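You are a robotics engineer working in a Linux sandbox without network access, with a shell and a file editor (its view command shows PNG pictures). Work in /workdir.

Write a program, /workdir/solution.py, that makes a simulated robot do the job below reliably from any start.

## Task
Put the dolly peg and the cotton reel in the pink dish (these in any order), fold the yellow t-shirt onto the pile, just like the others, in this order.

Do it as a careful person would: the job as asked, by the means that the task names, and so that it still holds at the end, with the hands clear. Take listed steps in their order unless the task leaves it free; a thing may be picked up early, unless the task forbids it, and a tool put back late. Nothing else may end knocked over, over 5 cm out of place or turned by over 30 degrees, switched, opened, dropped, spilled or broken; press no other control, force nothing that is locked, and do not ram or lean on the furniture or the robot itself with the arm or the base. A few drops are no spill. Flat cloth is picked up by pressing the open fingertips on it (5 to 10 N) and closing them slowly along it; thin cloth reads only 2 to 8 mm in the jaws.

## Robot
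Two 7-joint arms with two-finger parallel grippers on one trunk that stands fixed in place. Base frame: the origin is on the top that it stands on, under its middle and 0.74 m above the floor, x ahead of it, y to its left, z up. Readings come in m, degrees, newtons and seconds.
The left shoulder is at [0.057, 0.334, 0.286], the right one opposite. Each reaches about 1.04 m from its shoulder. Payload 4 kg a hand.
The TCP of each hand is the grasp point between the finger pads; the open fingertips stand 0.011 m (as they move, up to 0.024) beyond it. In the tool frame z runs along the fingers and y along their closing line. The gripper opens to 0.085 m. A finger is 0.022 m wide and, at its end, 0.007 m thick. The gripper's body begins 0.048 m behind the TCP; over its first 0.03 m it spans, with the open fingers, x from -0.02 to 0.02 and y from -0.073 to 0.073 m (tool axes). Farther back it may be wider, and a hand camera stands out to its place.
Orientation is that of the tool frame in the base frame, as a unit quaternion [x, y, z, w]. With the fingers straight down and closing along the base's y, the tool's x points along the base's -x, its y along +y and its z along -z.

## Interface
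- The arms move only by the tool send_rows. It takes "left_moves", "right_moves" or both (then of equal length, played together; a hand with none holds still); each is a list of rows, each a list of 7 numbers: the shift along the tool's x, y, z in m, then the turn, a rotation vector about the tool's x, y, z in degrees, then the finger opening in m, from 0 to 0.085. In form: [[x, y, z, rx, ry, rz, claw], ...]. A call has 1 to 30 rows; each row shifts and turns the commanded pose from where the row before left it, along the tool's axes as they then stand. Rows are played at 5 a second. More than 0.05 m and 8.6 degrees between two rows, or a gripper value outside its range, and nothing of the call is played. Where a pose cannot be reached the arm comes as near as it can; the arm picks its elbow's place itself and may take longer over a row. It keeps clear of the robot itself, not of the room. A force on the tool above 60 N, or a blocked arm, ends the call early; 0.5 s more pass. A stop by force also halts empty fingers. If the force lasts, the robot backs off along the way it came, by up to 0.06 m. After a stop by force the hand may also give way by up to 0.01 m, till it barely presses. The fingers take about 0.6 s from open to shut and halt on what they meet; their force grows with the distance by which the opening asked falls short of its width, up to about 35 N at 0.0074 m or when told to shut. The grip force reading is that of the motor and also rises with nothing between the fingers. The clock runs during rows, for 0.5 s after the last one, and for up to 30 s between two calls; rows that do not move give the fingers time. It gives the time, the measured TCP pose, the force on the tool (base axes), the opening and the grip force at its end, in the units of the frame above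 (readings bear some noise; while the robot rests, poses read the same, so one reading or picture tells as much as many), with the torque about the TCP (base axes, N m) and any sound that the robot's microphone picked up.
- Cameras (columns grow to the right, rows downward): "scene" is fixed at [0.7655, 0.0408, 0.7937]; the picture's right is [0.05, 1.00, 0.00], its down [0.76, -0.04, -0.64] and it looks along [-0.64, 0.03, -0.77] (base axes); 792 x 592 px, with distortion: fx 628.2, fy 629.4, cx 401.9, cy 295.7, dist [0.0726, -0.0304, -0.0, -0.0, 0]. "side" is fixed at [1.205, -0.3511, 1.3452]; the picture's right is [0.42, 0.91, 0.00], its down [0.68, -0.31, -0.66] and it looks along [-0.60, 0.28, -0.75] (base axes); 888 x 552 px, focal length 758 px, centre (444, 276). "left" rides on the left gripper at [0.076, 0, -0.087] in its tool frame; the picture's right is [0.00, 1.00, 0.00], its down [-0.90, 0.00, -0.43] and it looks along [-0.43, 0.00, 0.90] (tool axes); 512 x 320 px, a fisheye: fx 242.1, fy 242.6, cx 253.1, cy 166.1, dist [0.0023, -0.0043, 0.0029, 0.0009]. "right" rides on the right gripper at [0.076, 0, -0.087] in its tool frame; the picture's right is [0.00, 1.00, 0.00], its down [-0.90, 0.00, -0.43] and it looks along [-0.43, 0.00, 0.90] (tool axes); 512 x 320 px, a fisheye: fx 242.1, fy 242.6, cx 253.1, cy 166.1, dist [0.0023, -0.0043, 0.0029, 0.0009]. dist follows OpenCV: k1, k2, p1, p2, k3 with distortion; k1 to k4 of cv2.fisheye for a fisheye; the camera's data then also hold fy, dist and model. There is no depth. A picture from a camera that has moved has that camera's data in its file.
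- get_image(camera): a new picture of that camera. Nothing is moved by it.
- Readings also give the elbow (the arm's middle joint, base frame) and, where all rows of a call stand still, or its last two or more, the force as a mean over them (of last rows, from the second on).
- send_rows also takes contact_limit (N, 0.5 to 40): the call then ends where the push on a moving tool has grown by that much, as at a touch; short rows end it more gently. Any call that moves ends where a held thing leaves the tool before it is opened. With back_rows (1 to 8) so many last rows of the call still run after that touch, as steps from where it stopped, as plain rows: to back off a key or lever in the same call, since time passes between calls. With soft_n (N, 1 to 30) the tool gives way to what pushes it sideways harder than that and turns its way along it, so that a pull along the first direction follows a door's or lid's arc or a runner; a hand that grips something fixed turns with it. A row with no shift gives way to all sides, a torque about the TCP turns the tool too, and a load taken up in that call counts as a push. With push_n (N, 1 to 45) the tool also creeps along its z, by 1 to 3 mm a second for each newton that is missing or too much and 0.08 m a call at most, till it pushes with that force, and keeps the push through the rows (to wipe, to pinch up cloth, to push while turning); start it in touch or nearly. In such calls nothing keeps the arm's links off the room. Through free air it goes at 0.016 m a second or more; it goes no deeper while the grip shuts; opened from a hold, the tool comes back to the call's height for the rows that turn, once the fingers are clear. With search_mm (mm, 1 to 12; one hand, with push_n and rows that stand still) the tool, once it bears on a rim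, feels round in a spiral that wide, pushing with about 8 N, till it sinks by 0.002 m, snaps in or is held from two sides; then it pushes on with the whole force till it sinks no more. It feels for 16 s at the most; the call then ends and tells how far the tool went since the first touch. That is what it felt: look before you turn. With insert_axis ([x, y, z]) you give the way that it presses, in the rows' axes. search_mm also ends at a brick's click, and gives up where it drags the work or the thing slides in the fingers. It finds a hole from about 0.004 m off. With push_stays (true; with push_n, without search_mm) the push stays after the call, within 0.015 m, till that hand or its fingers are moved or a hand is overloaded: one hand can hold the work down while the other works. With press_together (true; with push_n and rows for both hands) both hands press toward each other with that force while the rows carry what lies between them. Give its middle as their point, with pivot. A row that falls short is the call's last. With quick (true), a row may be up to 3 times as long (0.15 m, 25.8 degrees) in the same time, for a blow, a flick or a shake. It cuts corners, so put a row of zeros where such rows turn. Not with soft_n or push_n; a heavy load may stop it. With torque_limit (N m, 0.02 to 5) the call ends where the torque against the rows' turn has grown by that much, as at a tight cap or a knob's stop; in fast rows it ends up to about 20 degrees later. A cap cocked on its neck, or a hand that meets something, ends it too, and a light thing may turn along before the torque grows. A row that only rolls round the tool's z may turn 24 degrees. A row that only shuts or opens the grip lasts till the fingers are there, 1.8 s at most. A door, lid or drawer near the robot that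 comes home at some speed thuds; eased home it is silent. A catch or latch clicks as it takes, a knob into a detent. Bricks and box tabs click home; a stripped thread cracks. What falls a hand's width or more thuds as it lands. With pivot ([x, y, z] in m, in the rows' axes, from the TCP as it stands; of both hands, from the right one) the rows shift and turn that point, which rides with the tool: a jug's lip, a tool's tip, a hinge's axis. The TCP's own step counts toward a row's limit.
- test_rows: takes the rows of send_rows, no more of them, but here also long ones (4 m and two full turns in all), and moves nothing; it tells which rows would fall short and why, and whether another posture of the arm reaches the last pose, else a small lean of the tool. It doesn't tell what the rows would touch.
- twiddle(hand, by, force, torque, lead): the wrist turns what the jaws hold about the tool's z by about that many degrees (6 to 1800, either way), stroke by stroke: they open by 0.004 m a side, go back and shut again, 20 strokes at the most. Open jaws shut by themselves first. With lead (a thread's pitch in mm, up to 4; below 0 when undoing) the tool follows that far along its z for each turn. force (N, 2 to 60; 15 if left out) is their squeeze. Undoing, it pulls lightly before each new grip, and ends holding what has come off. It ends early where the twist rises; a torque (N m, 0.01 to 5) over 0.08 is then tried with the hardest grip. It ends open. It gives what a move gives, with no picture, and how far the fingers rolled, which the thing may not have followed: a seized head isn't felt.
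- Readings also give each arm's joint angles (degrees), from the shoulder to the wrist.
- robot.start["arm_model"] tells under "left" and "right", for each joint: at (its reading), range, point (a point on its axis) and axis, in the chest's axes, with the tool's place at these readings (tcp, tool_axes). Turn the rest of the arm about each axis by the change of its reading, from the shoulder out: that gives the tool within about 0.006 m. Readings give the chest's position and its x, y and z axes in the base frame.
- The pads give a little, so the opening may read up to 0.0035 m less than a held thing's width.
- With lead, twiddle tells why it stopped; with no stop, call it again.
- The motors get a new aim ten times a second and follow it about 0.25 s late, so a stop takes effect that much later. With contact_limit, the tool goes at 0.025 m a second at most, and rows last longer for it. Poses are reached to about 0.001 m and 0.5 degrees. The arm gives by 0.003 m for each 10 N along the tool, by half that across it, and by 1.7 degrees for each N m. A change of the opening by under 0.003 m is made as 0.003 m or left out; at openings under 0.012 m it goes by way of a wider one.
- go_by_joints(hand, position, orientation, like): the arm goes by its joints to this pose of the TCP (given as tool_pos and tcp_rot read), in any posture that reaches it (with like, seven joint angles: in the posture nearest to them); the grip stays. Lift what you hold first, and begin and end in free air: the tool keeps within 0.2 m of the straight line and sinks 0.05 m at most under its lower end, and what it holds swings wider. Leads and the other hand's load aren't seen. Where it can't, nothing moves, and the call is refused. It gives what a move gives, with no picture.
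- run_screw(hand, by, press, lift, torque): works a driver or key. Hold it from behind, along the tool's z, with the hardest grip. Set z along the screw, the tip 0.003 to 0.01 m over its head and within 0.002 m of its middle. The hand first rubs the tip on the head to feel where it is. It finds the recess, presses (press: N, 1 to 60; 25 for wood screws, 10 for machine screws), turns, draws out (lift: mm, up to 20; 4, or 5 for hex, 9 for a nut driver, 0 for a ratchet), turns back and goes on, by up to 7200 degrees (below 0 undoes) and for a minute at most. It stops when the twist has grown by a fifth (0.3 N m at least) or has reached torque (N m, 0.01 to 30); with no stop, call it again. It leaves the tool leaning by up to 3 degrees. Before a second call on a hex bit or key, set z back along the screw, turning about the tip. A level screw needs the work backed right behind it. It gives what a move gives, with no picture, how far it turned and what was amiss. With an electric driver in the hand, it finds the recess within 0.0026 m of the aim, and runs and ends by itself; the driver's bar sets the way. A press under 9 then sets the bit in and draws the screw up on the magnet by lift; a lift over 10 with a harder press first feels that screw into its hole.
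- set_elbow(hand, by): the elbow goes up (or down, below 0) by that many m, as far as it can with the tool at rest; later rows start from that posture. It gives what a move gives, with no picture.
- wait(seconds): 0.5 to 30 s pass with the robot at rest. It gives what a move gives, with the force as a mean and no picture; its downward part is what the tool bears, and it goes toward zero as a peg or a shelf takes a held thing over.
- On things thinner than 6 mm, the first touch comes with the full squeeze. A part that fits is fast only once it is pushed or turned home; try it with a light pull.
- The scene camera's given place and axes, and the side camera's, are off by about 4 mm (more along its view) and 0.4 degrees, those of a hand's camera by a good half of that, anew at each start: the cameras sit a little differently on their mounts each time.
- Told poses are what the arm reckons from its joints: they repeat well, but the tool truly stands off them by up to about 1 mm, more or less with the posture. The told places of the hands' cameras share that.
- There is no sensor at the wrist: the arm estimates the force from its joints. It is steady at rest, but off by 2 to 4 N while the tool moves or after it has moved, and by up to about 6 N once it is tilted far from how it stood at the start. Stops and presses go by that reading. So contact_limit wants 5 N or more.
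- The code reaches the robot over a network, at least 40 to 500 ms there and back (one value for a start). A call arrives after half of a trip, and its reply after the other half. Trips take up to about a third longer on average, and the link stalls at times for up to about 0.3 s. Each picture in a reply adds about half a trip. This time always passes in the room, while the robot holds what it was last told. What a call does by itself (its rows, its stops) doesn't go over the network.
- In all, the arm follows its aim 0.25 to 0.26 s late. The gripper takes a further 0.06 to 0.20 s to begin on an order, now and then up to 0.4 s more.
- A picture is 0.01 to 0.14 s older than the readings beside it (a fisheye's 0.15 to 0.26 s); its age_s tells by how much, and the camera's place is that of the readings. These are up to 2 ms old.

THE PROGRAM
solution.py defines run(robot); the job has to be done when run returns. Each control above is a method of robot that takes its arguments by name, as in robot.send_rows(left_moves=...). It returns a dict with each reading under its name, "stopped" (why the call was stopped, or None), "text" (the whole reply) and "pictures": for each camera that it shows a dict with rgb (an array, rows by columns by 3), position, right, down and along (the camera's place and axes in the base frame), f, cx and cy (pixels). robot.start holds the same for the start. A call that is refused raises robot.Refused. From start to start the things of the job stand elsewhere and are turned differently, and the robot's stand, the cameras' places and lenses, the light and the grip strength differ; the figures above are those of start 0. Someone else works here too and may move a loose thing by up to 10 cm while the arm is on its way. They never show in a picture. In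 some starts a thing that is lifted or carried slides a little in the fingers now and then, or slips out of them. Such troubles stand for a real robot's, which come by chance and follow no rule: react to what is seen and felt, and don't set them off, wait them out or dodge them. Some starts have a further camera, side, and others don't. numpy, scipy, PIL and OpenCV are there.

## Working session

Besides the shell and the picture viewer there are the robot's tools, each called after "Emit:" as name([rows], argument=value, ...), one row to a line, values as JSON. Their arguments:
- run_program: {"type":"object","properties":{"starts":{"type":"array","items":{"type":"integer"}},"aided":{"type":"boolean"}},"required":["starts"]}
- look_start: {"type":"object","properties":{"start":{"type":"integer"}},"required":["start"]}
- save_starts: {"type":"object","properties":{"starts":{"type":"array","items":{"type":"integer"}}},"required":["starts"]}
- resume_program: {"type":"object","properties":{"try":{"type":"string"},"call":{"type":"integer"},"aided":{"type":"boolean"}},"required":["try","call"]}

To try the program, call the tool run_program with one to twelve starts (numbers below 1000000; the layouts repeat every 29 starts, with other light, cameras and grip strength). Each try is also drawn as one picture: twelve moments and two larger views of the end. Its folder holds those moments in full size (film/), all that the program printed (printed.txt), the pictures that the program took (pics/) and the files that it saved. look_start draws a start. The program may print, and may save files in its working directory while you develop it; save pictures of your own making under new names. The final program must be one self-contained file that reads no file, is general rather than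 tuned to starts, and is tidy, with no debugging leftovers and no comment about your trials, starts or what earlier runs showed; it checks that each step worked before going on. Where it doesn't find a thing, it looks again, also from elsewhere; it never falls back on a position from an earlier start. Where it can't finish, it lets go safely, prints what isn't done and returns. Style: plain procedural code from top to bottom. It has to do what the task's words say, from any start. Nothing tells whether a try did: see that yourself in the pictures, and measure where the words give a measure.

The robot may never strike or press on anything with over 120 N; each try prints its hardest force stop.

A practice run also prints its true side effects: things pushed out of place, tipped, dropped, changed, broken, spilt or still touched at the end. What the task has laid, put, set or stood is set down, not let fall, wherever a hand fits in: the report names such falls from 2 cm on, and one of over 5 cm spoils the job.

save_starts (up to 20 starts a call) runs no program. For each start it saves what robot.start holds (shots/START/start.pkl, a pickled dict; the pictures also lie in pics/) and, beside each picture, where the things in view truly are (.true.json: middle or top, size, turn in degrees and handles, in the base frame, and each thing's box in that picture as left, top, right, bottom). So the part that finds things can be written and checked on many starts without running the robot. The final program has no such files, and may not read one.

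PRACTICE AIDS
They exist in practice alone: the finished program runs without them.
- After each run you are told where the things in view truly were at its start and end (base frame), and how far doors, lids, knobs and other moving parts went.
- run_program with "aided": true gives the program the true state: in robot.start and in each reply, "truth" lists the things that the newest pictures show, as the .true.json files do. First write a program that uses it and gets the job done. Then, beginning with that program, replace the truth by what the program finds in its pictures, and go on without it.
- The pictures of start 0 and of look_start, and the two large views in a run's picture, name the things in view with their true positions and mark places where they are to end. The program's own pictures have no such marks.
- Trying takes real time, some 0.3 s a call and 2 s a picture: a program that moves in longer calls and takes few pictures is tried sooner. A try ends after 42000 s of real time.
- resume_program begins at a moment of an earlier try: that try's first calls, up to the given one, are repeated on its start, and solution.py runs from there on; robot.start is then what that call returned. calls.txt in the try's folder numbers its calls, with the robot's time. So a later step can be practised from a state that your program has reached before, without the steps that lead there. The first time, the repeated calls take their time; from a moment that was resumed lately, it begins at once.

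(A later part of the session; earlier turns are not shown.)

View /workdir/tmp/o.png

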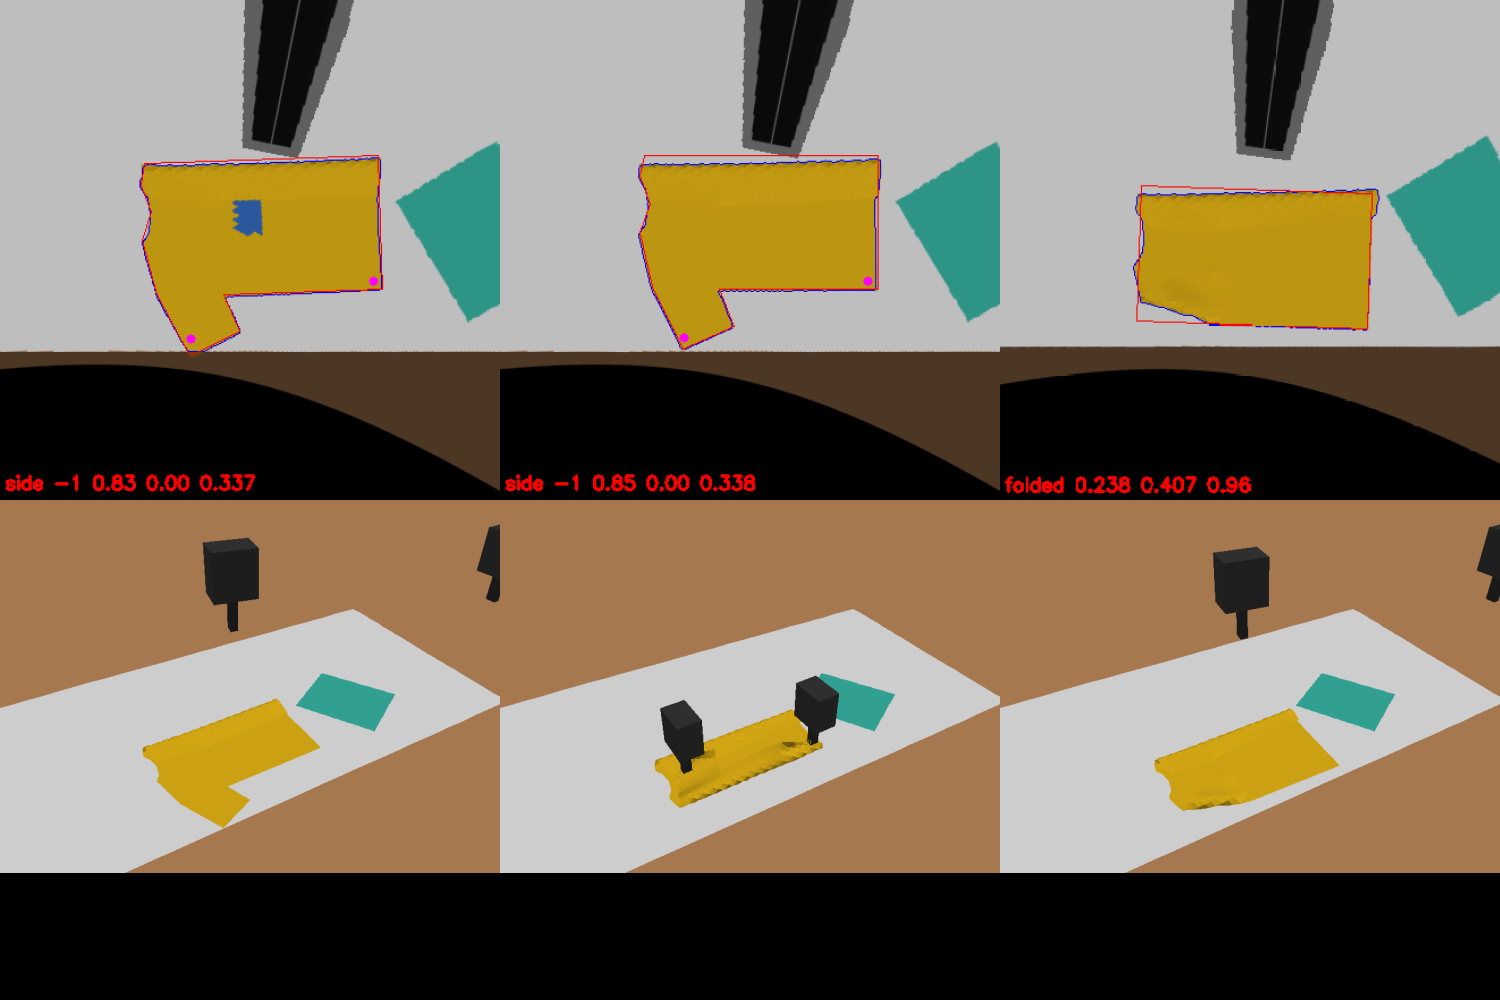

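Emit:
run_program(starts=[0,1,2,3,4,5,6,7,10,11,13,22], aided=true)

```text
start 0: the program ran to its end; ended at 786 s after 430 calls; force stops 0; side effects: none; picture: runs/013_start0/film.png
truly, at the start (base frame, m): dolly peg middle [0.262, 0.011, 0.008], turned -147.0 degrees; dolly dish top [0.196, -0.175, 0.004], turned 81.0 degrees; cotton reel middle [0.456, -0.14, 0.021], turned 151.0 degrees; yellow t-shirt middle [0.195, 0.216, 0.03], its own corners (two of the hem, then the upper outer ends) [[0.231, 0.226, 0.002], [0.255, 0.173, 0.002], [0.25, 0.214, 0.023], [0.167, 0.197, 0.001]], the middle of its top edge [0.203, 0.144, 0.003], 21% lying open; pink dish middle [0.196, -0.175, 0.018], turned 81.0 degrees; folded teal t-shirt middle [0.263, 0.537, 0.031], turned 88.0 degrees; folded red t-shirt middle [0.264, 0.548, 0.01], turned 85.0 degrees
truly, at the end (base frame, m): dolly peg middle [0.199, -0.192, 0.012], turned 169.0 degrees; dolly dish top [0.195, -0.175, 0.004], turned 80.0 degrees; cotton reel middle [0.174, -0.15, 0.025], turned -159.0 degrees; yellow t-shirt middle [0.247, 0.048, 0.008], its own corners (two of the hem, then the upper outer ends) [[0.2, 0.024, 0.002], [0.173, 0.184, 0.026], [0.475, 0.139, 0.006], [0.153, -0.116, 0.032]], the middle of its top edge [0.349, -0.093, 0.005], 64% lying open
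Not done: the t-shirt is not folded onto the pile

start 1: the program ran to its end; ended at 550 s after 261 calls; force stops 0; side effects: child tee is still touched; picture: runs/013_start1/film.png
truly, at the start (base frame, m): dolly peg middle [0.364, 0.21, 0.008], turned 56.0 degrees; dolly dish top [0.239, -0.111, 0.004], turned -123.0 degrees; cotton reel middle [0.396, -0.108, 0.021], turned -3.0 degrees; yellow t-shirt middle [0.241, 0.323, 0.03], its own corners (two of the hem, then the upper outer ends) [[0.277, 0.321, 0.002], [0.284, 0.263, 0.002], [0.292, 0.304, 0.023], [0.208, 0.313, 0.001]], the middle of its top edge [0.226, 0.252, 0.003], 21% lying open; pink dish middle [0.239, -0.111, 0.018], turned -123.0 degrees
truly, at the end (base frame, m): dolly peg middle [0.333, -0.336, 0.012], turned -4.0 degrees; dolly dish top [0.324, -0.325, 0.004], turned -94.0 degrees; cotton reel middle [0.299, -0.301, 0.025], turned 52.0 degrees; yellow t-shirt middle [0.238, -0.021, 0.011], its own corners (two of the hem, then the upper outer ends) [[0.148, -0.207, 0.032], [0.362, -0.049, 0.005], [0.148, 0.24, 0.013], [0.333, -0.183, 0.001]], the middle of its top edge [0.331, 0.07, 0.007], 47% lying open; folded teal t-shirt middle [0.152, 0.599, 0.031], turned 76.0 degrees; folded red t-shirt middle [0.156, 0.609, 0.01], turned 73.0 degrees; pink dish middle [0.324, -0.325, 0.018], turned -94.0 degrees
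                 ~~~~~~~~~~~~~~~^^^^^^^^^^^^^^^^^^^^^^^^^^^^^^^^^^^^^^^^^^^^^^^^^^^^^^^^^^^^^^^^^^^^^^^^^^^
  File "solution.py", line 1323, in call
    if _time.time() - _T0 > V.get('limit', 7000): raise TimeoutError
                                                  ^^^^^^^^^^^^^^^^^^
TimeoutError

start 2: the program ran to its end; ended at 580 s after 254 calls; force stops 0; side effects: child tee is still touched; picture: runs/013_start2/film.png
truly, at the start (base frame, m): dolly peg middle [0.332, -0.478, 0.008], turned -92.0 degrees; dolly dish top [0.116, -0.61, 0.004], turned 77.0 degrees; cotton reel middle [0.255, -0.532, 0.021], turned 122.0 degrees; yellow t-shirt middle [0.233, -0.248, 0.03], its own corners (two of the hem, then the upper outer ends) [[0.267, -0.262, 0.002], [0.254, -0.319, 0.002], [0.275, -0.283, 0.023], [0.199, -0.245, 0.001]], the middle of its top edge [0.195, -0.309, 0.003], 21% lying open; folded teal t-shirt middle [0.288, -0.005, 0.031], turned 121.0 degrees; folded red t-shirt middle [0.286, 0.006, 0.01], turned 118.0 degrees; pink dish middle [0.116, -0.61, 0.018], turned 77.0 degrees
truly, at the end (base frame, m): dolly peg middle [0.134, -0.785, 0.012], turned -12.0 degrees; dolly dish top [0.126, -0.768, 0.004], turned 77.0 degrees; cotton reel middle [0.106, -0.747, 0.025], turned 48.0 degrees; yellow t-shirt middle [0.324, -0.454, 0.014], its own corners (two of the hem, then the upper outer ends) [[0.298, -0.215, 0.004], [0.386, -0.331, 0.021], [0.368, -0.62, 0.016], [0.358, -0.301, 0.017]], the middle of its top edge [0.409, -0.542, 0.002], 37% lying open; folded teal t-shirt middle [0.288, -0.006, 0.031], turned 121.0 degrees; folded red t-shirt middle [0.286, 0.006, 0.01], turned 118.0 degrees
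 note(robot.send_rows(**rows, **options))["stopped"]
                    ~~~~~~~~~~~~~~~^^^^^^^^^^^^^^^^^^^
  File "solution.py", line 1323, in call
    if _time.time() - _T0 > V.get('limit', 7000): raise TimeoutError
                                                  ^^^^^^^^^^^^^^^^^^
TimeoutError

start 3: the program ran to its end; ended at 680 s after 333 calls; force stops 0; side effects: child tee is still touched; picture: runs/013_start3/film.png
truly, at the start (base frame, m): dolly peg middle [0.228, -0.098, 0.008], turned -114.0 degrees; dolly dish top [0.008, -0.162, 0.004], turned 85.0 degrees; cotton reel middle [0.383, 0.076, 0.021], turned 2.0 degrees; yellow t-shirt middle [0.123, 0.164, 0.03], its own corners (two of the hem, then the upper outer ends) [[0.158, 0.177, 0.002], [0.187, 0.126, 0.002], [0.178, 0.167, 0.023], [0.097, 0.142, 0.001]], the middle of its top edge [0.138, 0.093, 0.003], 21% lying open
truly, at the end (base frame, m): dolly peg middle [0.338, -0.386, 0.012], turned -12.0 degrees; dolly dish top [0.325, -0.369, 0.004], turned 79.0 degrees; cotton reel middle [0.303, -0.347, 0.025], turned 55.0 degrees; yellow t-shirt middle [0.319, 0.035, 0.011], its own corners (two of the hem, then the upper outer ends) [[0.37, -0.197, 0.004], [0.234, -0.05, 0.017], [0.266, 0.267, 0.022], [0.326, -0.065, 0.001]], the middle of its top edge [0.409, 0.101, 0.002], 43% lying open; pink dish middle [0.325, -0.369, 0.018], turned 79.0 degrees
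                 ~~~~~~~~~~~~~~~^^^^^^^^^^^^^^^^^^^^^^^^^^^^^^^^^^^^^^^^^^^^^^^^^^^^^^^^^^^^^^^^^^^^^^^^^^^
  File "solution.py", line 1323, in call
    if _time.time() - _T0 > V.get('limit', 7000): raise TimeoutError
                                                  ^^^^^^^^^^^^^^^^^^
TimeoutError

start 4: the program ran to its end; ended at 517 s after 192 calls; force stops 0; side effects: child tee is still touched; picture: runs/013_start4/film.png
truly, at the start (base frame, m): dolly peg middle [0.356, -0.562, 0.008], turned -73.0 degrees; dolly dish top [0.164, -0.517, 0.004], turned 106.0 degrees; cotton reel middle [0.418, -0.512, 0.021], turned -90.0 degrees; yellow t-shirt middle [0.274, -0.351, 0.03], its own corners (two of the hem, then the upper outer ends) [[0.31, -0.354, 0.002], [0.314, -0.413, 0.002], [0.324, -0.372, 0.023], [0.24, -0.359, 0.001]], the middle of its top edge [0.255, -0.42, 0.003], 21% lying open; folded teal t-shirt middle [0.239, -0.029, 0.031], turned 103.0 degrees; folded red t-shirt middle [0.237, -0.027, 0.01], turned 101.0 degrees; pink dish middle [0.164, -0.517, 0.018], turned 106.0 degrees
truly, at the end (base frame, m): dolly peg middle [0.163, -0.782, 0.012], turned 15.0 degrees; dolly dish top [0.175, -0.796, 0.004], turned 103.0 degrees; cotton reel middle [0.189, -0.819, 0.025], turned -122.0 degrees; yellow t-shirt middle [0.278, -0.37, 0.007], its own corners (two of the hem, then the upper outer ends) [[0.225, -0.176, 0.022], [0.314, -0.152, 0.009], [0.479, -0.453, 0.001], [0.311, -0.505, 0.013]], the middle of its top edge [0.272, -0.555, 0.002], 64% lying open; folded teal t-shirt middle [0.24, -0.028, 0.031], turned 103.0 degrees; folded red t-shirt middle [0.238, -0.027, 0.01], turned 101.0 degrees
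                 ~~~~~~~~~~~~~~~^^^^^^^^^^^^^^^^^^^^^^^^^^^^^^^^^^^^^^^^^^^^^^^^^^^^^^^^^^^^^^^^^^^^^^^^^^^
  File "solution.py", line 1323, in call
    if _time.time() - _T0 > V.get('limit', 7000): raise TimeoutError
                                                  ^^^^^^^^^^^^^^^^^^
TimeoutError

start 5: the program ran to its end; ended at 536 s after 240 calls; force stops 0; side effects: child tee is still touched; picture: runs/013_start5/film.png
truly, at the start (base frame, m): dolly peg middle [0.273, -0.037, 0.008], turned -178.0 degrees; dolly dish top [0.184, -0.187, 0.004], turned 55.0 degrees; cotton reel middle [0.198, 0.028, 0.021], turned 69.0 degrees; yellow t-shirt middle [0.16, 0.196, 0.03], its own corners (two of the hem, then the upper outer ends) [[0.195, 0.206, 0.002], [0.221, 0.153, 0.002], [0.215, 0.194, 0.023], [0.132, 0.176, 0.001]], the middle of its top edge [0.169, 0.124, 0.003], 21% lying open; folded teal t-shirt middle [0.294, 0.516, 0.031], turned 76.0 degrees; folded red t-shirt middle [0.298, 0.526, 0.01], turned 74.0 degrees; pink dish middle [0.184, -0.187, 0.018], turned 55.0 degrees
truly, at the end (base frame, m): dolly peg middle [0.313, -0.398, 0.012], turned -175.0 degrees; dolly dish top [0.3, -0.375, 0.004], turned 83.0 degrees; cotton reel middle [0.268, -0.377, 0.025], turned 94.0 degrees; yellow t-shirt middle [0.593, 0.017, 0.075], its own corners (two of the hem, then the upper outer ends) [[0.623, -0.209, -0.053], [0.596, -0.188, 0.202], [0.588, 0.152, 0.303], [0.604, 0.091, -0.174]], the middle of its top edge [0.602, 0.206, 0.054], 12% lying open; pink dish middle [0.3, -0.375, 0.018], turned 83.0 degrees
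                 ~~~~~~~~~~~~~~~^^^^^^^^^^^^^^^^^^^^^^^^^^^^^^^^^^^^^^^^^^^^^^^^^^^^^^^^^^^^^^^^^^^^^^^^^^^
  File "solution.py", line 1323, in call
    if _time.time() - _T0 > V.get('limit', 7000): raise TimeoutError
                                                  ^^^^^^^^^^^^^^^^^^
TimeoutError

start 6: the program ran to its end; ended at 561 s after 209 calls; force stops 0; side effects: child tee is still touched; picture: runs/013_start6/film.png
truly, at the start (base frame, m): dolly peg middle [0.35, -0.181, 0.008], turned -3.0 degrees; dolly dish top [0.173, -0.025, 0.004], turned 75.0 degrees; cotton reel middle [0.337, -0.053, 0.021], turned -52.0 degrees; yellow t-shirt middle [0.229, 0.139, 0.03], its own corners (two of the hem, then the upper outer ends) [[0.262, 0.155, 0.002], [0.296, 0.107, 0.002], [0.284, 0.147, 0.023], [0.205, 0.115, 0.001]], the middle of its top edge [0.25, 0.07, 0.003], 21% lying open; pink dish middle [0.173, -0.025, 0.018], turned 75.0 degrees; folded teal t-shirt middle [0.258, 0.537, 0.031], turned 96.0 degrees
truly, at the end (base frame, m): dolly peg middle [0.363, -0.364, 0.012], turned 10.0 degrees; dolly dish top [0.351, -0.347, 0.004], turned 101.0 degrees; cotton reel middle [0.324, -0.329, 0.025], turned 19.0 degrees; yellow t-shirt middle [0.319, 0.085, 0.017], its own corners (two of the hem, then the upper outer ends) [[0.242, -0.101, 0.002], [0.303, 0.095, 0.001], [0.301, 0.239, 0.039], [0.412, -0.097, 0.01]], the middle of its top edge [0.299, 0.11, 0.036], 39% lying open; pink dish middle [0.351, -0.347, 0.018], turned 101.0 degrees; folded teal t-shirt middle [0.258, 0.537, 0.031], turned 96.0 degrees; folded red t-shirt middle [0.255, 0.542, 0.01], turned 94.0 degrees
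 note(robot.send_rows(**rows, **options))["stopped"]
                    ~~~~~~~~~~~~~~~^^^^^^^^^^^^^^^^^^^
  File "solution.py", line 1323, in call
    if _time.time() - _T0 > V.get('limit', 7000): raise TimeoutError
                                                  ^^^^^^^^^^^^^^^^^^
TimeoutError

start 7: the program ran to its end; ended at 759 s after 351 calls; force stops 1, the hardest at 78 N; side effects: dolly peg was let fall 4 cm into its place; picture: runs/013_start7/film.png
truly, at the start (base frame, m): dolly peg middle [0.385, -0.119, 0.008], turned 137.0 degrees; dolly dish top [0.232, -0.152, 0.004], turned -23.0 degrees; cotton reel middle [0.438, -0.032, 0.021], turned 32.0 degrees; yellow t-shirt middle [0.272, 0.126, 0.03], its own corners (two of the hem, then the upper outer ends) [[0.306, 0.114, 0.002], [0.297, 0.056, 0.002], [0.316, 0.093, 0.023], [0.237, 0.125, 0.001]], the middle of its top edge [0.238, 0.062, 0.003], 21% lying open; pink dish middle [0.232, -0.152, 0.018], turned -23.0 degrees; folded teal t-shirt middle [0.316, 0.405, 0.031], turned 83.0 degrees; folded red t-shirt middle [0.318, 0.419, 0.01], turned 80.0 degrees
truly, at the end (base frame, m): dolly peg middle [0.212, -0.147, 0.012], turned -128.0 degrees; dolly dish top [0.235, -0.147, 0.004], turned -21.0 degrees; cotton reel middle [0.232, -0.167, 0.025], turned 33.0 degrees; yellow t-shirt middle [0.294, 0.073, 0.019], its own corners (two of the hem, then the upper outer ends) [[0.255, 0.041, 0.001], [0.296, -0.03, 0.004], [0.219, -0.128, 0.023], [0.316, 0.297, 0.032]], the middle of its top edge [0.351, 0.076, 0.028], 34% lying open; folded teal t-shirt middle [0.316, 0.405, 0.031], turned 83.0 degrees; folded red t-shirt middle [0.318, 0.419, 0.01], turned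 80.0 degrees
Not done: the t-shirt is not folded onto the pile

start 10: the program ran to its end; ended at 508 s after 191 calls; force stops 0; side effects: child tee is still touched; picture: runs/013_start10/film.png
truly, at the start (base frame, m): dolly peg middle [0.215, 0.386, 0.008], turned 4.0 degrees; dolly dish top [0.203, 0.555, 0.004], turned -119.0 degrees; cotton reel middle [0.02, 0.546, 0.021], turned -80.0 degrees; yellow t-shirt middle [0.207, 0.194, 0.03], its own corners (two of the hem, then the upper outer ends) [[0.171, 0.204, 0.002], [0.178, 0.262, 0.002], [0.161, 0.224, 0.023], [0.241, 0.196, 0.001]], the middle of its top edge [0.237, 0.26, 0.003], 21% lying open; folded teal t-shirt middle [0.224, -0.053, 0.031], turned -92.0 degrees; folded red t-shirt middle [0.223, -0.064, 0.01], turned -95.0 degrees; pink dish middle [0.203, 0.555, 0.018], turned -119.0 degrees
truly, at the end (base frame, m): dolly peg middle [0.265, 0.709, 0.012], turned -1.0 degrees; dolly dish top [0.25, 0.729, 0.004], turned -90.0 degrees; cotton reel middle [0.221, 0.751, 0.025], turned -50.0 degrees; yellow t-shirt middle [0.367, 0.456, 0.018], its own corners (two of the hem, then the upper outer ends) [[0.343, 0.259, 0.01], [0.358, 0.336, 0.002], [0.359, 0.477, 0.053], [0.313, 0.376, 0.041]], the middle of its top edge [0.343, 0.595, 0.023], 36% lying open; pink dish middle [0.25, 0.729, 0.018], turned -90.0 degrees; folded teal t-shirt middle [0.224, -0.053, 0.031], turned -92.0 degrees; folded red t-shirt middle [0.223, -0.064, 0.01], turned -95.0 degrees
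ture = dict(robot.get_image(camera=hand)["pictures"][hand])
                   ~~~~~~~~~~~~~~~^^^^^^^^^^^^^
  File "solution.py", line 1323, in call
    if _time.time() - _T0 > V.get('limit', 7000): raise TimeoutError
                                                  ^^^^^^^^^^^^^^^^^^
TimeoutError

start 11: the program ran to its end; ended at 546 s after 188 calls; force stops 0; side effects: child tee is still touched; picture: runs/013_start11/film.png
truly, at the start (base frame, m): dolly peg middle [0.075, 0.591, 0.008], turned 163.0 degrees; dolly dish top [0.231, 0.674, 0.004], turned -104.0 degrees; cotton reel middle [0.01, 0.532, 0.021], turned 93.0 degrees; yellow t-shirt middle [0.244, 0.286, 0.03], its own corners (two of the hem, then the upper outer ends) [[0.208, 0.28, 0.002], [0.189, 0.335, 0.002], [0.19, 0.294, 0.023], [0.274, 0.302, 0.001]], the middle of its top edge [0.244, 0.358, 0.003], 21% lying open; folded teal t-shirt middle [0.233, 0.045, 0.031], turned -77.0 degrees; folded red t-shirt middle [0.235, 0.043, 0.01], turned -80.0 degrees; pink dish middle [0.231, 0.674, 0.018], turned -104.0 degrees
truly, at the end (base frame, m): dolly peg middle [0.227, 0.783, 0.012], turned 167.0 degrees; dolly dish top [0.226, 0.803, 0.004], turned -104.0 degrees; cotton reel middle [0.2, 0.832, 0.025], turned 97.0 degrees; yellow t-shirt middle [0.35, 0.439, 0.018], its own corners (two of the hem, then the upper outer ends) [[0.315, 0.423, 0.03], [0.367, 0.629, 0.054], [0.379, 0.368, 0.027], [0.25, 0.268, 0.013]], the middle of its top edge [0.391, 0.321, 0.015], 33% lying open; pink dish middle [0.226, 0.803, 0.018], turned -104.0 degrees; folded teal t-shirt middle [0.233, 0.045, 0.031], turned -77.0 degrees; folded red t-shirt middle [0.235,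 0.043, 0.01], turned -80.0 degrees
                 ~~~~~~~~~~~~~~~^^^^^^^^^^^^^^^^^^^^^^^^^^^^^^^^^^^^^^^^^^^^^^^^^^^^^^^^^^^^^^^^^^^^^^^^^^^
  File "solution.py", line 1323, in call
    if _time.time() - _T0 > V.get('limit', 7000): raise TimeoutError
                                                  ^^^^^^^^^^^^^^^^^^
TimeoutError

start 13: the program ran to its end; ended at 499 s after 222 calls; force stops 0; side effects: none; picture: runs/013_start13/film.png
truly, at the start (base frame, m): dolly peg middle [0.356, -0.163, 0.008], turned -58.0 degrees; dolly dish top [0.225, -0.389, 0.004], turned 121.0 degrees; cotton reel middle [0.376, -0.356, 0.021], turned 53.0 degrees; yellow t-shirt middle [0.234, 0.029, 0.03], its own corners (two of the hem, then the upper outer ends) [[0.271, 0.026, 0.002], [0.276, -0.032, 0.002], [0.285, 0.009, 0.023], [0.201, 0.02, 0.001]], the middle of its top edge [0.218, -0.042, 0.003], 21% lying open; pink dish middle [0.225, -0.389, 0.018], turned 121.0 degrees
truly, at the end (base frame, m): dolly peg middle [0.215, -0.479, 0.012], turned 31.0 degrees; dolly dish top [0.225, -0.49, 0.004], turned 120.0 degrees; cotton reel middle [0.266, -0.494, 0.025], turned 17.0 degrees; yellow t-shirt middle [0.34, -0.074, 0.02], its own corners (two of the hem, then the upper outer ends) [[0.336, 0.1, 0.013], [0.322, -0.071, 0.059], [0.407, -0.203, 0.003], [0.355, -0.073, 0.001]], the middle of its top edge [0.335, -0.223, 0.028], 30% lying open; folded teal t-shirt middle [0.302, 0.274, 0.031], turned 77.0 degrees; folded red t-shirt middle [0.307, 0.282, 0.01], turned 73.0 degrees; pink dish middle [0.225, -0.49, 0.018], turned 120.0 degrees
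                 ~~~~~~~~~~~~~~~^^^^^^^^^^^^^^^^^^^^^^^^^^^^^^^^^^^^^^^^^^^^^^^^^^^^^^^^^^^^^^^^^^^^^^^^^^^
  File "solution.py", line 1323, in call
    if _time.time() - _T0 > V.get('limit', 7000): raise TimeoutError
                                                  ^^^^^^^^^^^^^^^^^^
TimeoutError

start 22: the program ran to its end; ended at 474 s after 201 calls; force stops 0; side effects: child tee is still touched; picture: runs/013_start22/film.png
truly, at the start (base frame, m): dolly peg middle [0.2, -0.17, 0.008], turned 52.0 degrees; dolly dish top [0.366, 0.003, 0.004], turned -108.0 degrees; cotton reel middle [0.384, -0.172, 0.021], turned -170.0 degrees; yellow t-shirt middle [0.264, 0.256, 0.03], its own corners (two of the hem, then the upper outer ends) [[0.301, 0.257, 0.002], [0.312, 0.2, 0.002], [0.317, 0.241, 0.023], [0.232, 0.244, 0.001]], the middle of its top edge [0.255, 0.184, 0.003], 21% lying open; pink dish middle [0.366, 0.003, 0.018], turned -108.0 degrees
truly, at the end (base frame, m): dolly peg middle [0.389, -0.37, 0.012], turned 12.0 degrees; dolly dish top [0.38, -0.354, 0.004], turned -78.0 degrees; cotton reel middle [0.354, -0.336, 0.025], turned -98.0 degrees; yellow t-shirt middle [0.331, 0.064, 0.015], its own corners (two of the hem, then the upper outer ends) [[0.32, 0.116, 0.028], [0.337, 0.23, 0.049], [0.387, -0.059, 0.024], [0.273, -0.087, 0.005]], the middle of its top edge [0.374, -0.099, 0.012], 36% lying open; folded teal t-shirt middle [0.317, 0.609, 0.031], turned 79.0 degrees; folded red t-shirt middle [0.321, 0.621, 0.01], turned 76.0 degrees; pink dish middle [0.38, -0.354, 0.018], turned -78.0 degrees
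                 ~~~~~~~~~~~~~~~^^^^^^^^^^^^^^^^^^^^^^^^^^^^^^^^^^^^^^^^^^^^^^^^^^^^^^^^^^^^^^^^^^^^^^^^^^^
  File "solution.py", line 1323, in call
    if _time.time() - _T0 > V.get('limit', 7000): raise TimeoutError
                                                  ^^^^^^^^^^^^^^^^^^
TimeoutError
```

```bash
cd /workdir/runs; for s in 0 1 2 3 4 5 6 7 10 11 13 22; do echo "== $s"; awk '/^[0-9]+ t=/{t=$2; r=$3} /^SHOW|^LOOK|^AGAIN|^END/{ sub(/\{.*/,""); if ($2!="down" && $2!="laid") printf "%s|", $0; if ($1=="LOOK"||$1=="AGAIN") printf " %s %s\n", t, r}' 013_start$s/log.txt | sed 's/SHOW //g' | cut -c1-330; echo; done
```

```text
== 0
trail 0.342 |trail 0.380 |trail 0.391 |side 1 0.42 1.00 0.293 |side -1 0.71 0.27 0.308 |side 1 0.43 0.99 0.293 |side -1 0.71 0.26 0.307 |side 1 0.43 0.99 0.295 |side -1 0.71 0.26 0.307 |side 1 0.42 0.99 0.295 |side -1 0.71 0.26 0.307 |side 1 0.42 0.99 0.295 |side -1 0.71 0.26 0.308 |side 1 0.43 0.99 0.295 |side -1 0.71 0.26 0.30

== 1
trail 0.296 |trail 0.400 |trail 0.390 |side 1 0.42 0.53 0.253 |side -1 0.71 0.06 0.284 |side 1 0.43 0.45 0.285 |side -1 0.74 0.08 0.283 |side 1 0.43 0.45 0.287 |side -1 0.75 0.05 0.284 |side 1 0.43 0.45 0.288 |side -1 0.74 0.05 0.283 |side 1 0.43 0.44 0.287 |side -1 0.74 0.07 0.284 |trail 0.417 |trail 0.372 |trail 0.384 |side -1

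== 2
trail 0.342 |trail 0.387 |trail 0.410 |side -1 0.75 0.10 0.310 |LOOK whole 0.72 up 1 edge 0.229 -0.052 [0.232 0.093 0.138 0.388] 141.0| t=0.0 real=3160
side -1 0.72 0.06 0.331 |LOOK whole 0.88 up 0 edge 0.095 0.055 [0.219 0.088 0.125 0.405] 99.00000000000001| t=0.0 real=4104
folded 0.180 0.412 0.96 |folded 0.190 0.208 0.98 |lifted 103 545 |over |end 0.196 0.249 0.88 |END [ 0.022 -0.037  0.007  0.071] 7.789199829101562|AGAIN| t=0.0 real=7089
trail 0.390 |trail 0.338 |trail 0.413 |side -1 0.48 1.00 0.248 |side 1 0.47 0.49 0.229 |trail 0.425 |trail 0.378 |

== 3
trail 0.309 |trail 0.383 |trail 0.407 |side 1 0.36 0.99 0.323 |side -1 0.55 0.12 0.267 |side 1 0.36 0.99 0.324 |side -1 0.56 0.12 0.266 |side 1 0.36 0.99 0.323 |side -1 0.55 0.13 0.266 |side 1 0.36 0.98 0.323 |side -1 0.55 0.13 0.267 |side 1 0.36 0.99 0.322 |side -1 0.55 0.13 0.267 |side 1 0.36 0.99 0.328 |side -1 0.57 0.11 0.26

== 4
trail 0.313 |trail 0.399 |trail 0.396 |side -1 0.42 0.96 0.359 |side 1 0.66 0.06 0.311 |trail 0.442 |side -1 0.50 1.00 0.278 |side 1 0.51 0.99 0.284 |trail 0.445 |side -1 0.52 0.67 0.274 |side 1 0.53 0.95 0.291 |trail 0.447 |side -1 0.52 0.66 0.283 |side 1 0.53 0.97 0.290 |trail 0.460 |side -1 0.73 0.05 0.301 |LOOK whole 0.68 up
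side -1 0.73 0.09 0.325 |LOOK whole 0.86 up 0 edge 0.089 0.057 [0.219 0.083 0.112 0.39 ] 99.00000000000001| t=0.0 real=11124

== 5
trail 0.352 |trail 0.401 |trail 0.363 |side 1 0.42 0.57 0.325 |side -1 0.50 0.98 0.259 |trail 0.356 |trail 0.346 |trail 0.350 |side 1 0.55 0.77 0.246 |side -1 0.54 0.01 0.251 |side 1 0.53 0.83 0.241 |trail 0.397 |trail 0.361 |trail 0.389 |side 1 0.72 0.16 0.308 |LOOK whole 0.63 up 1 edge 0.218 -0.056 [0.232 0.095 0.114 0.38 ] -1
side 1 0.70 0.28 0.246 |LOOK whole 0.74 up 0 edge 0.094 0.000 [0.231 0.088 0.177 0.328] -102.0| t=0.0 real=9981
side 1 0.71 0.16 0.296 |LOOK whole 0.88 up 1 edge 0.093 0.056 [0.233 0.089 0.15  0.373] -96.00000000000001| t=0.0 real=11032

== 6
trail 0.347 |trail 0.394 |trail 0.377 |side 1 0.52 1.00 0.241 |side -1 0.47 0.87 0.233 |trail 0.359 |trail 0.396 |trail 0.325 |side 1 0.68 0.53 0.282 |LOOK whole 0.43 up 0 edge 0.038 -0.019 [0.233 0.079 0.1   0.327] -119.0| t=0.0 real=6794
side 1 0.76 0.05 0.258 |LOOK whole 0.68 up 0 edge 0.080 -0.003 [0.225 0.094 0.124 0.331] -104.0| t=0.0 real=7883
side 1 0.53 0.92 0.237 |side -1 0.52 0.49 0.237 |trail 0.435 |trail 0.379 |trail 0.359 |

== 7
trail 0.333 |trail 0.419 |trail 0.389 |side -1 0.36 0.51 0.273 |trail 0.420 |trail 0.406 |trail 0.413 |side -1 0.44 0.49 0.364 |side -1 0.45 0.00 0.357 |side -1 0.44 0.49 0.362 |side -1 0.43 0.49 0.364 |side -1 0.44 0.49 0.365 |side -1 0.44 0.49 0.363 |side -1 0.43 0.49 0.364 |side -1 0.44 0.49 0.364 |side -1 0.44 0.50 0.364 |si

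== 10
trail 0.345 |trail 0.374 |trail 0.338 |side 1 0.48 0.77 0.209 |side -1 0.49 0.10 0.274 |trail 0.413 |trail 0.384 |trail 0.375 |side 1 0.52 0.97 0.207 |side -1 0.52 1.00 0.231 |trail 0.376 |trail 0.383 |trail 0.368 |side 1 0.55 0.37 0.309 |side -1 0.43 1.00 0.305 |trail 0.394 |

== 11
trail 0.331 |trail 0.376 |trail 0.392 |side 1 0.62 0.91 0.280 |trail 0.367 |trail 0.397 |trail 0.331 |trail 0.350 |trail 0.345 |trail 0.372 |

== 13
trail 0.325 |trail 0.374 |trail 0.346 |side 1 0.51 0.34 0.305 |side -1 0.55 0.00 0.246 |trail 0.432 |trail 0.378 |trail 0.363 |side 1 0.51 1.00 0.323 |side -1 0.43 1.00 0.222 |trail 0.330 |trail 0.320 |trail 0.340 |side 1 0.65 0.04 0.275 |LOOK whole 0.51 up 0 edge -0.002 0.004 [0.21  0.09  0.125 0.352] -89.0| t=0.0 real=9187
side 1 0.44 0.08 0.246 |side -1 0.46 0.55 0.252 |trail 0.367 |

== 22
trail 0.328 |trail 0.398 |trail 0.379 |side -1 0.52 1.00 0.280 |trail 0.365 |trail 0.373 |trail 0.347 |trail 0.407 |trail 0.376 |trail 0.388 |side 1 0.54 0.79 0.309 |side -1 0.54 0.93 0.286 |trail 0.372 |
```

```bash
cd /workdir/tmp; cat grid.py; python grid.py 013 o.png 300 0,1,2,3,4,5,6 "trail_top:0 trail_top:1 trail_top:2 side_top:0 side_top:1" 2>&1 | tail -3; cat pin.py
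```

```text
import sys,glob,cv2,numpy as np
# grid.py batch out width starts tags
b,out,w=sys.argv[1],sys.argv[2],int(sys.argv[3]);starts=sys.argv[4].split(',');tags=sys.argv[5].split(',')
rows=[]
for s in starts:
    row=[]
    for t in tags:
        t,_,k=t.partition(':')
        f=sorted(glob.glob(f'/workdir/runs/{b}_start{s}/v*_{t}.png'));im=np.full((w,w,3),60,'u1')
        if f and int(k or 0)<len(f):
            a=cv2.imread(f[int(k or 0)])
            if 'top' in t: m=int(a.shape[0]*.1);lab=a[-30:,:250].copy();a=a[m:-m,m:-m].copy();a[-30:,:250]=lab
            sc=w/max(a.shape[:2]);a=cv2.resize(a,None,fx=sc,fy=sc,interpolation=cv2.INTER_AREA)[:w,:w];im[:a.shape[0],:a.shape[1]]=a
        cv2.putText(im,s,(3,14),0,.5,(255,0,255),2);row.append(im)
    rows.append(np.hstack(row))
cv2.imwrite(out,np.vstack(rows))
    if f and int(k or 0)<len(f):
             ~~~^^^^^^^^
ValueError: invalid literal for int() with base 10: '0 trail_top:1 trail_top:2 side_top:0 side_top:1'
import sys,glob,re
for b in sys.argv[1].split(','):
  for run in sorted(glob.glob(f'/workdir/runs/{b}_start*')):
    L=open(run+'/log.txt').read().split('\n');calls=[]
    for l in L:
        m=re.match(r'(\d+) t=([\d.]+) real=(\d+) (\S+) (.*)',l)
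        if m: calls.append([int(m[1]),float(m[2]),int(m[3]),m[4],m[5],[]])
        elif l.startswith('      ') and calls: calls[-1][5].append(l.strip())
    for a,c,n in zip(calls,calls[1:],calls[2:]):
        if 'push_n' in c[4]:
            z=lambda k:[re.findall(r'[-\d.]+',x)[:8] for x in k[5] if x[0] in 'lr']
            s=' | '.join(f"z {float(p[2])-.024:.3f}>{float(q[2])-.024:.3f} F{p[5]}>{q[5]} o{q[6]} g{q[7]} next o{r[6]}" for p,q,r in zip(z(a),z(c),z(n)+z(n)))
            print(run[-9:],c[0],c[3].split('/')[1][:10],f'dt {c[1]-a[1]:.1f} real {c[2]-a[2]}',s,[x[:80] for x in c[5] if x[0] in '#S'])
```

```bash
cd /workdir/tmp; python grid.py 013 o.png 300 0,1,2,3,4,5 trail_top:0,trail_top:1,trail_top:2,trail_cam:2,side_top:0,side_top:1; python grid.py 013 o2.png 300 6,7,10,11,13,22 trail_top:0,trail_top:1,trail_top:2,trail_cam:2,side_top:0,side_top:1
```

```text
(no output)
```

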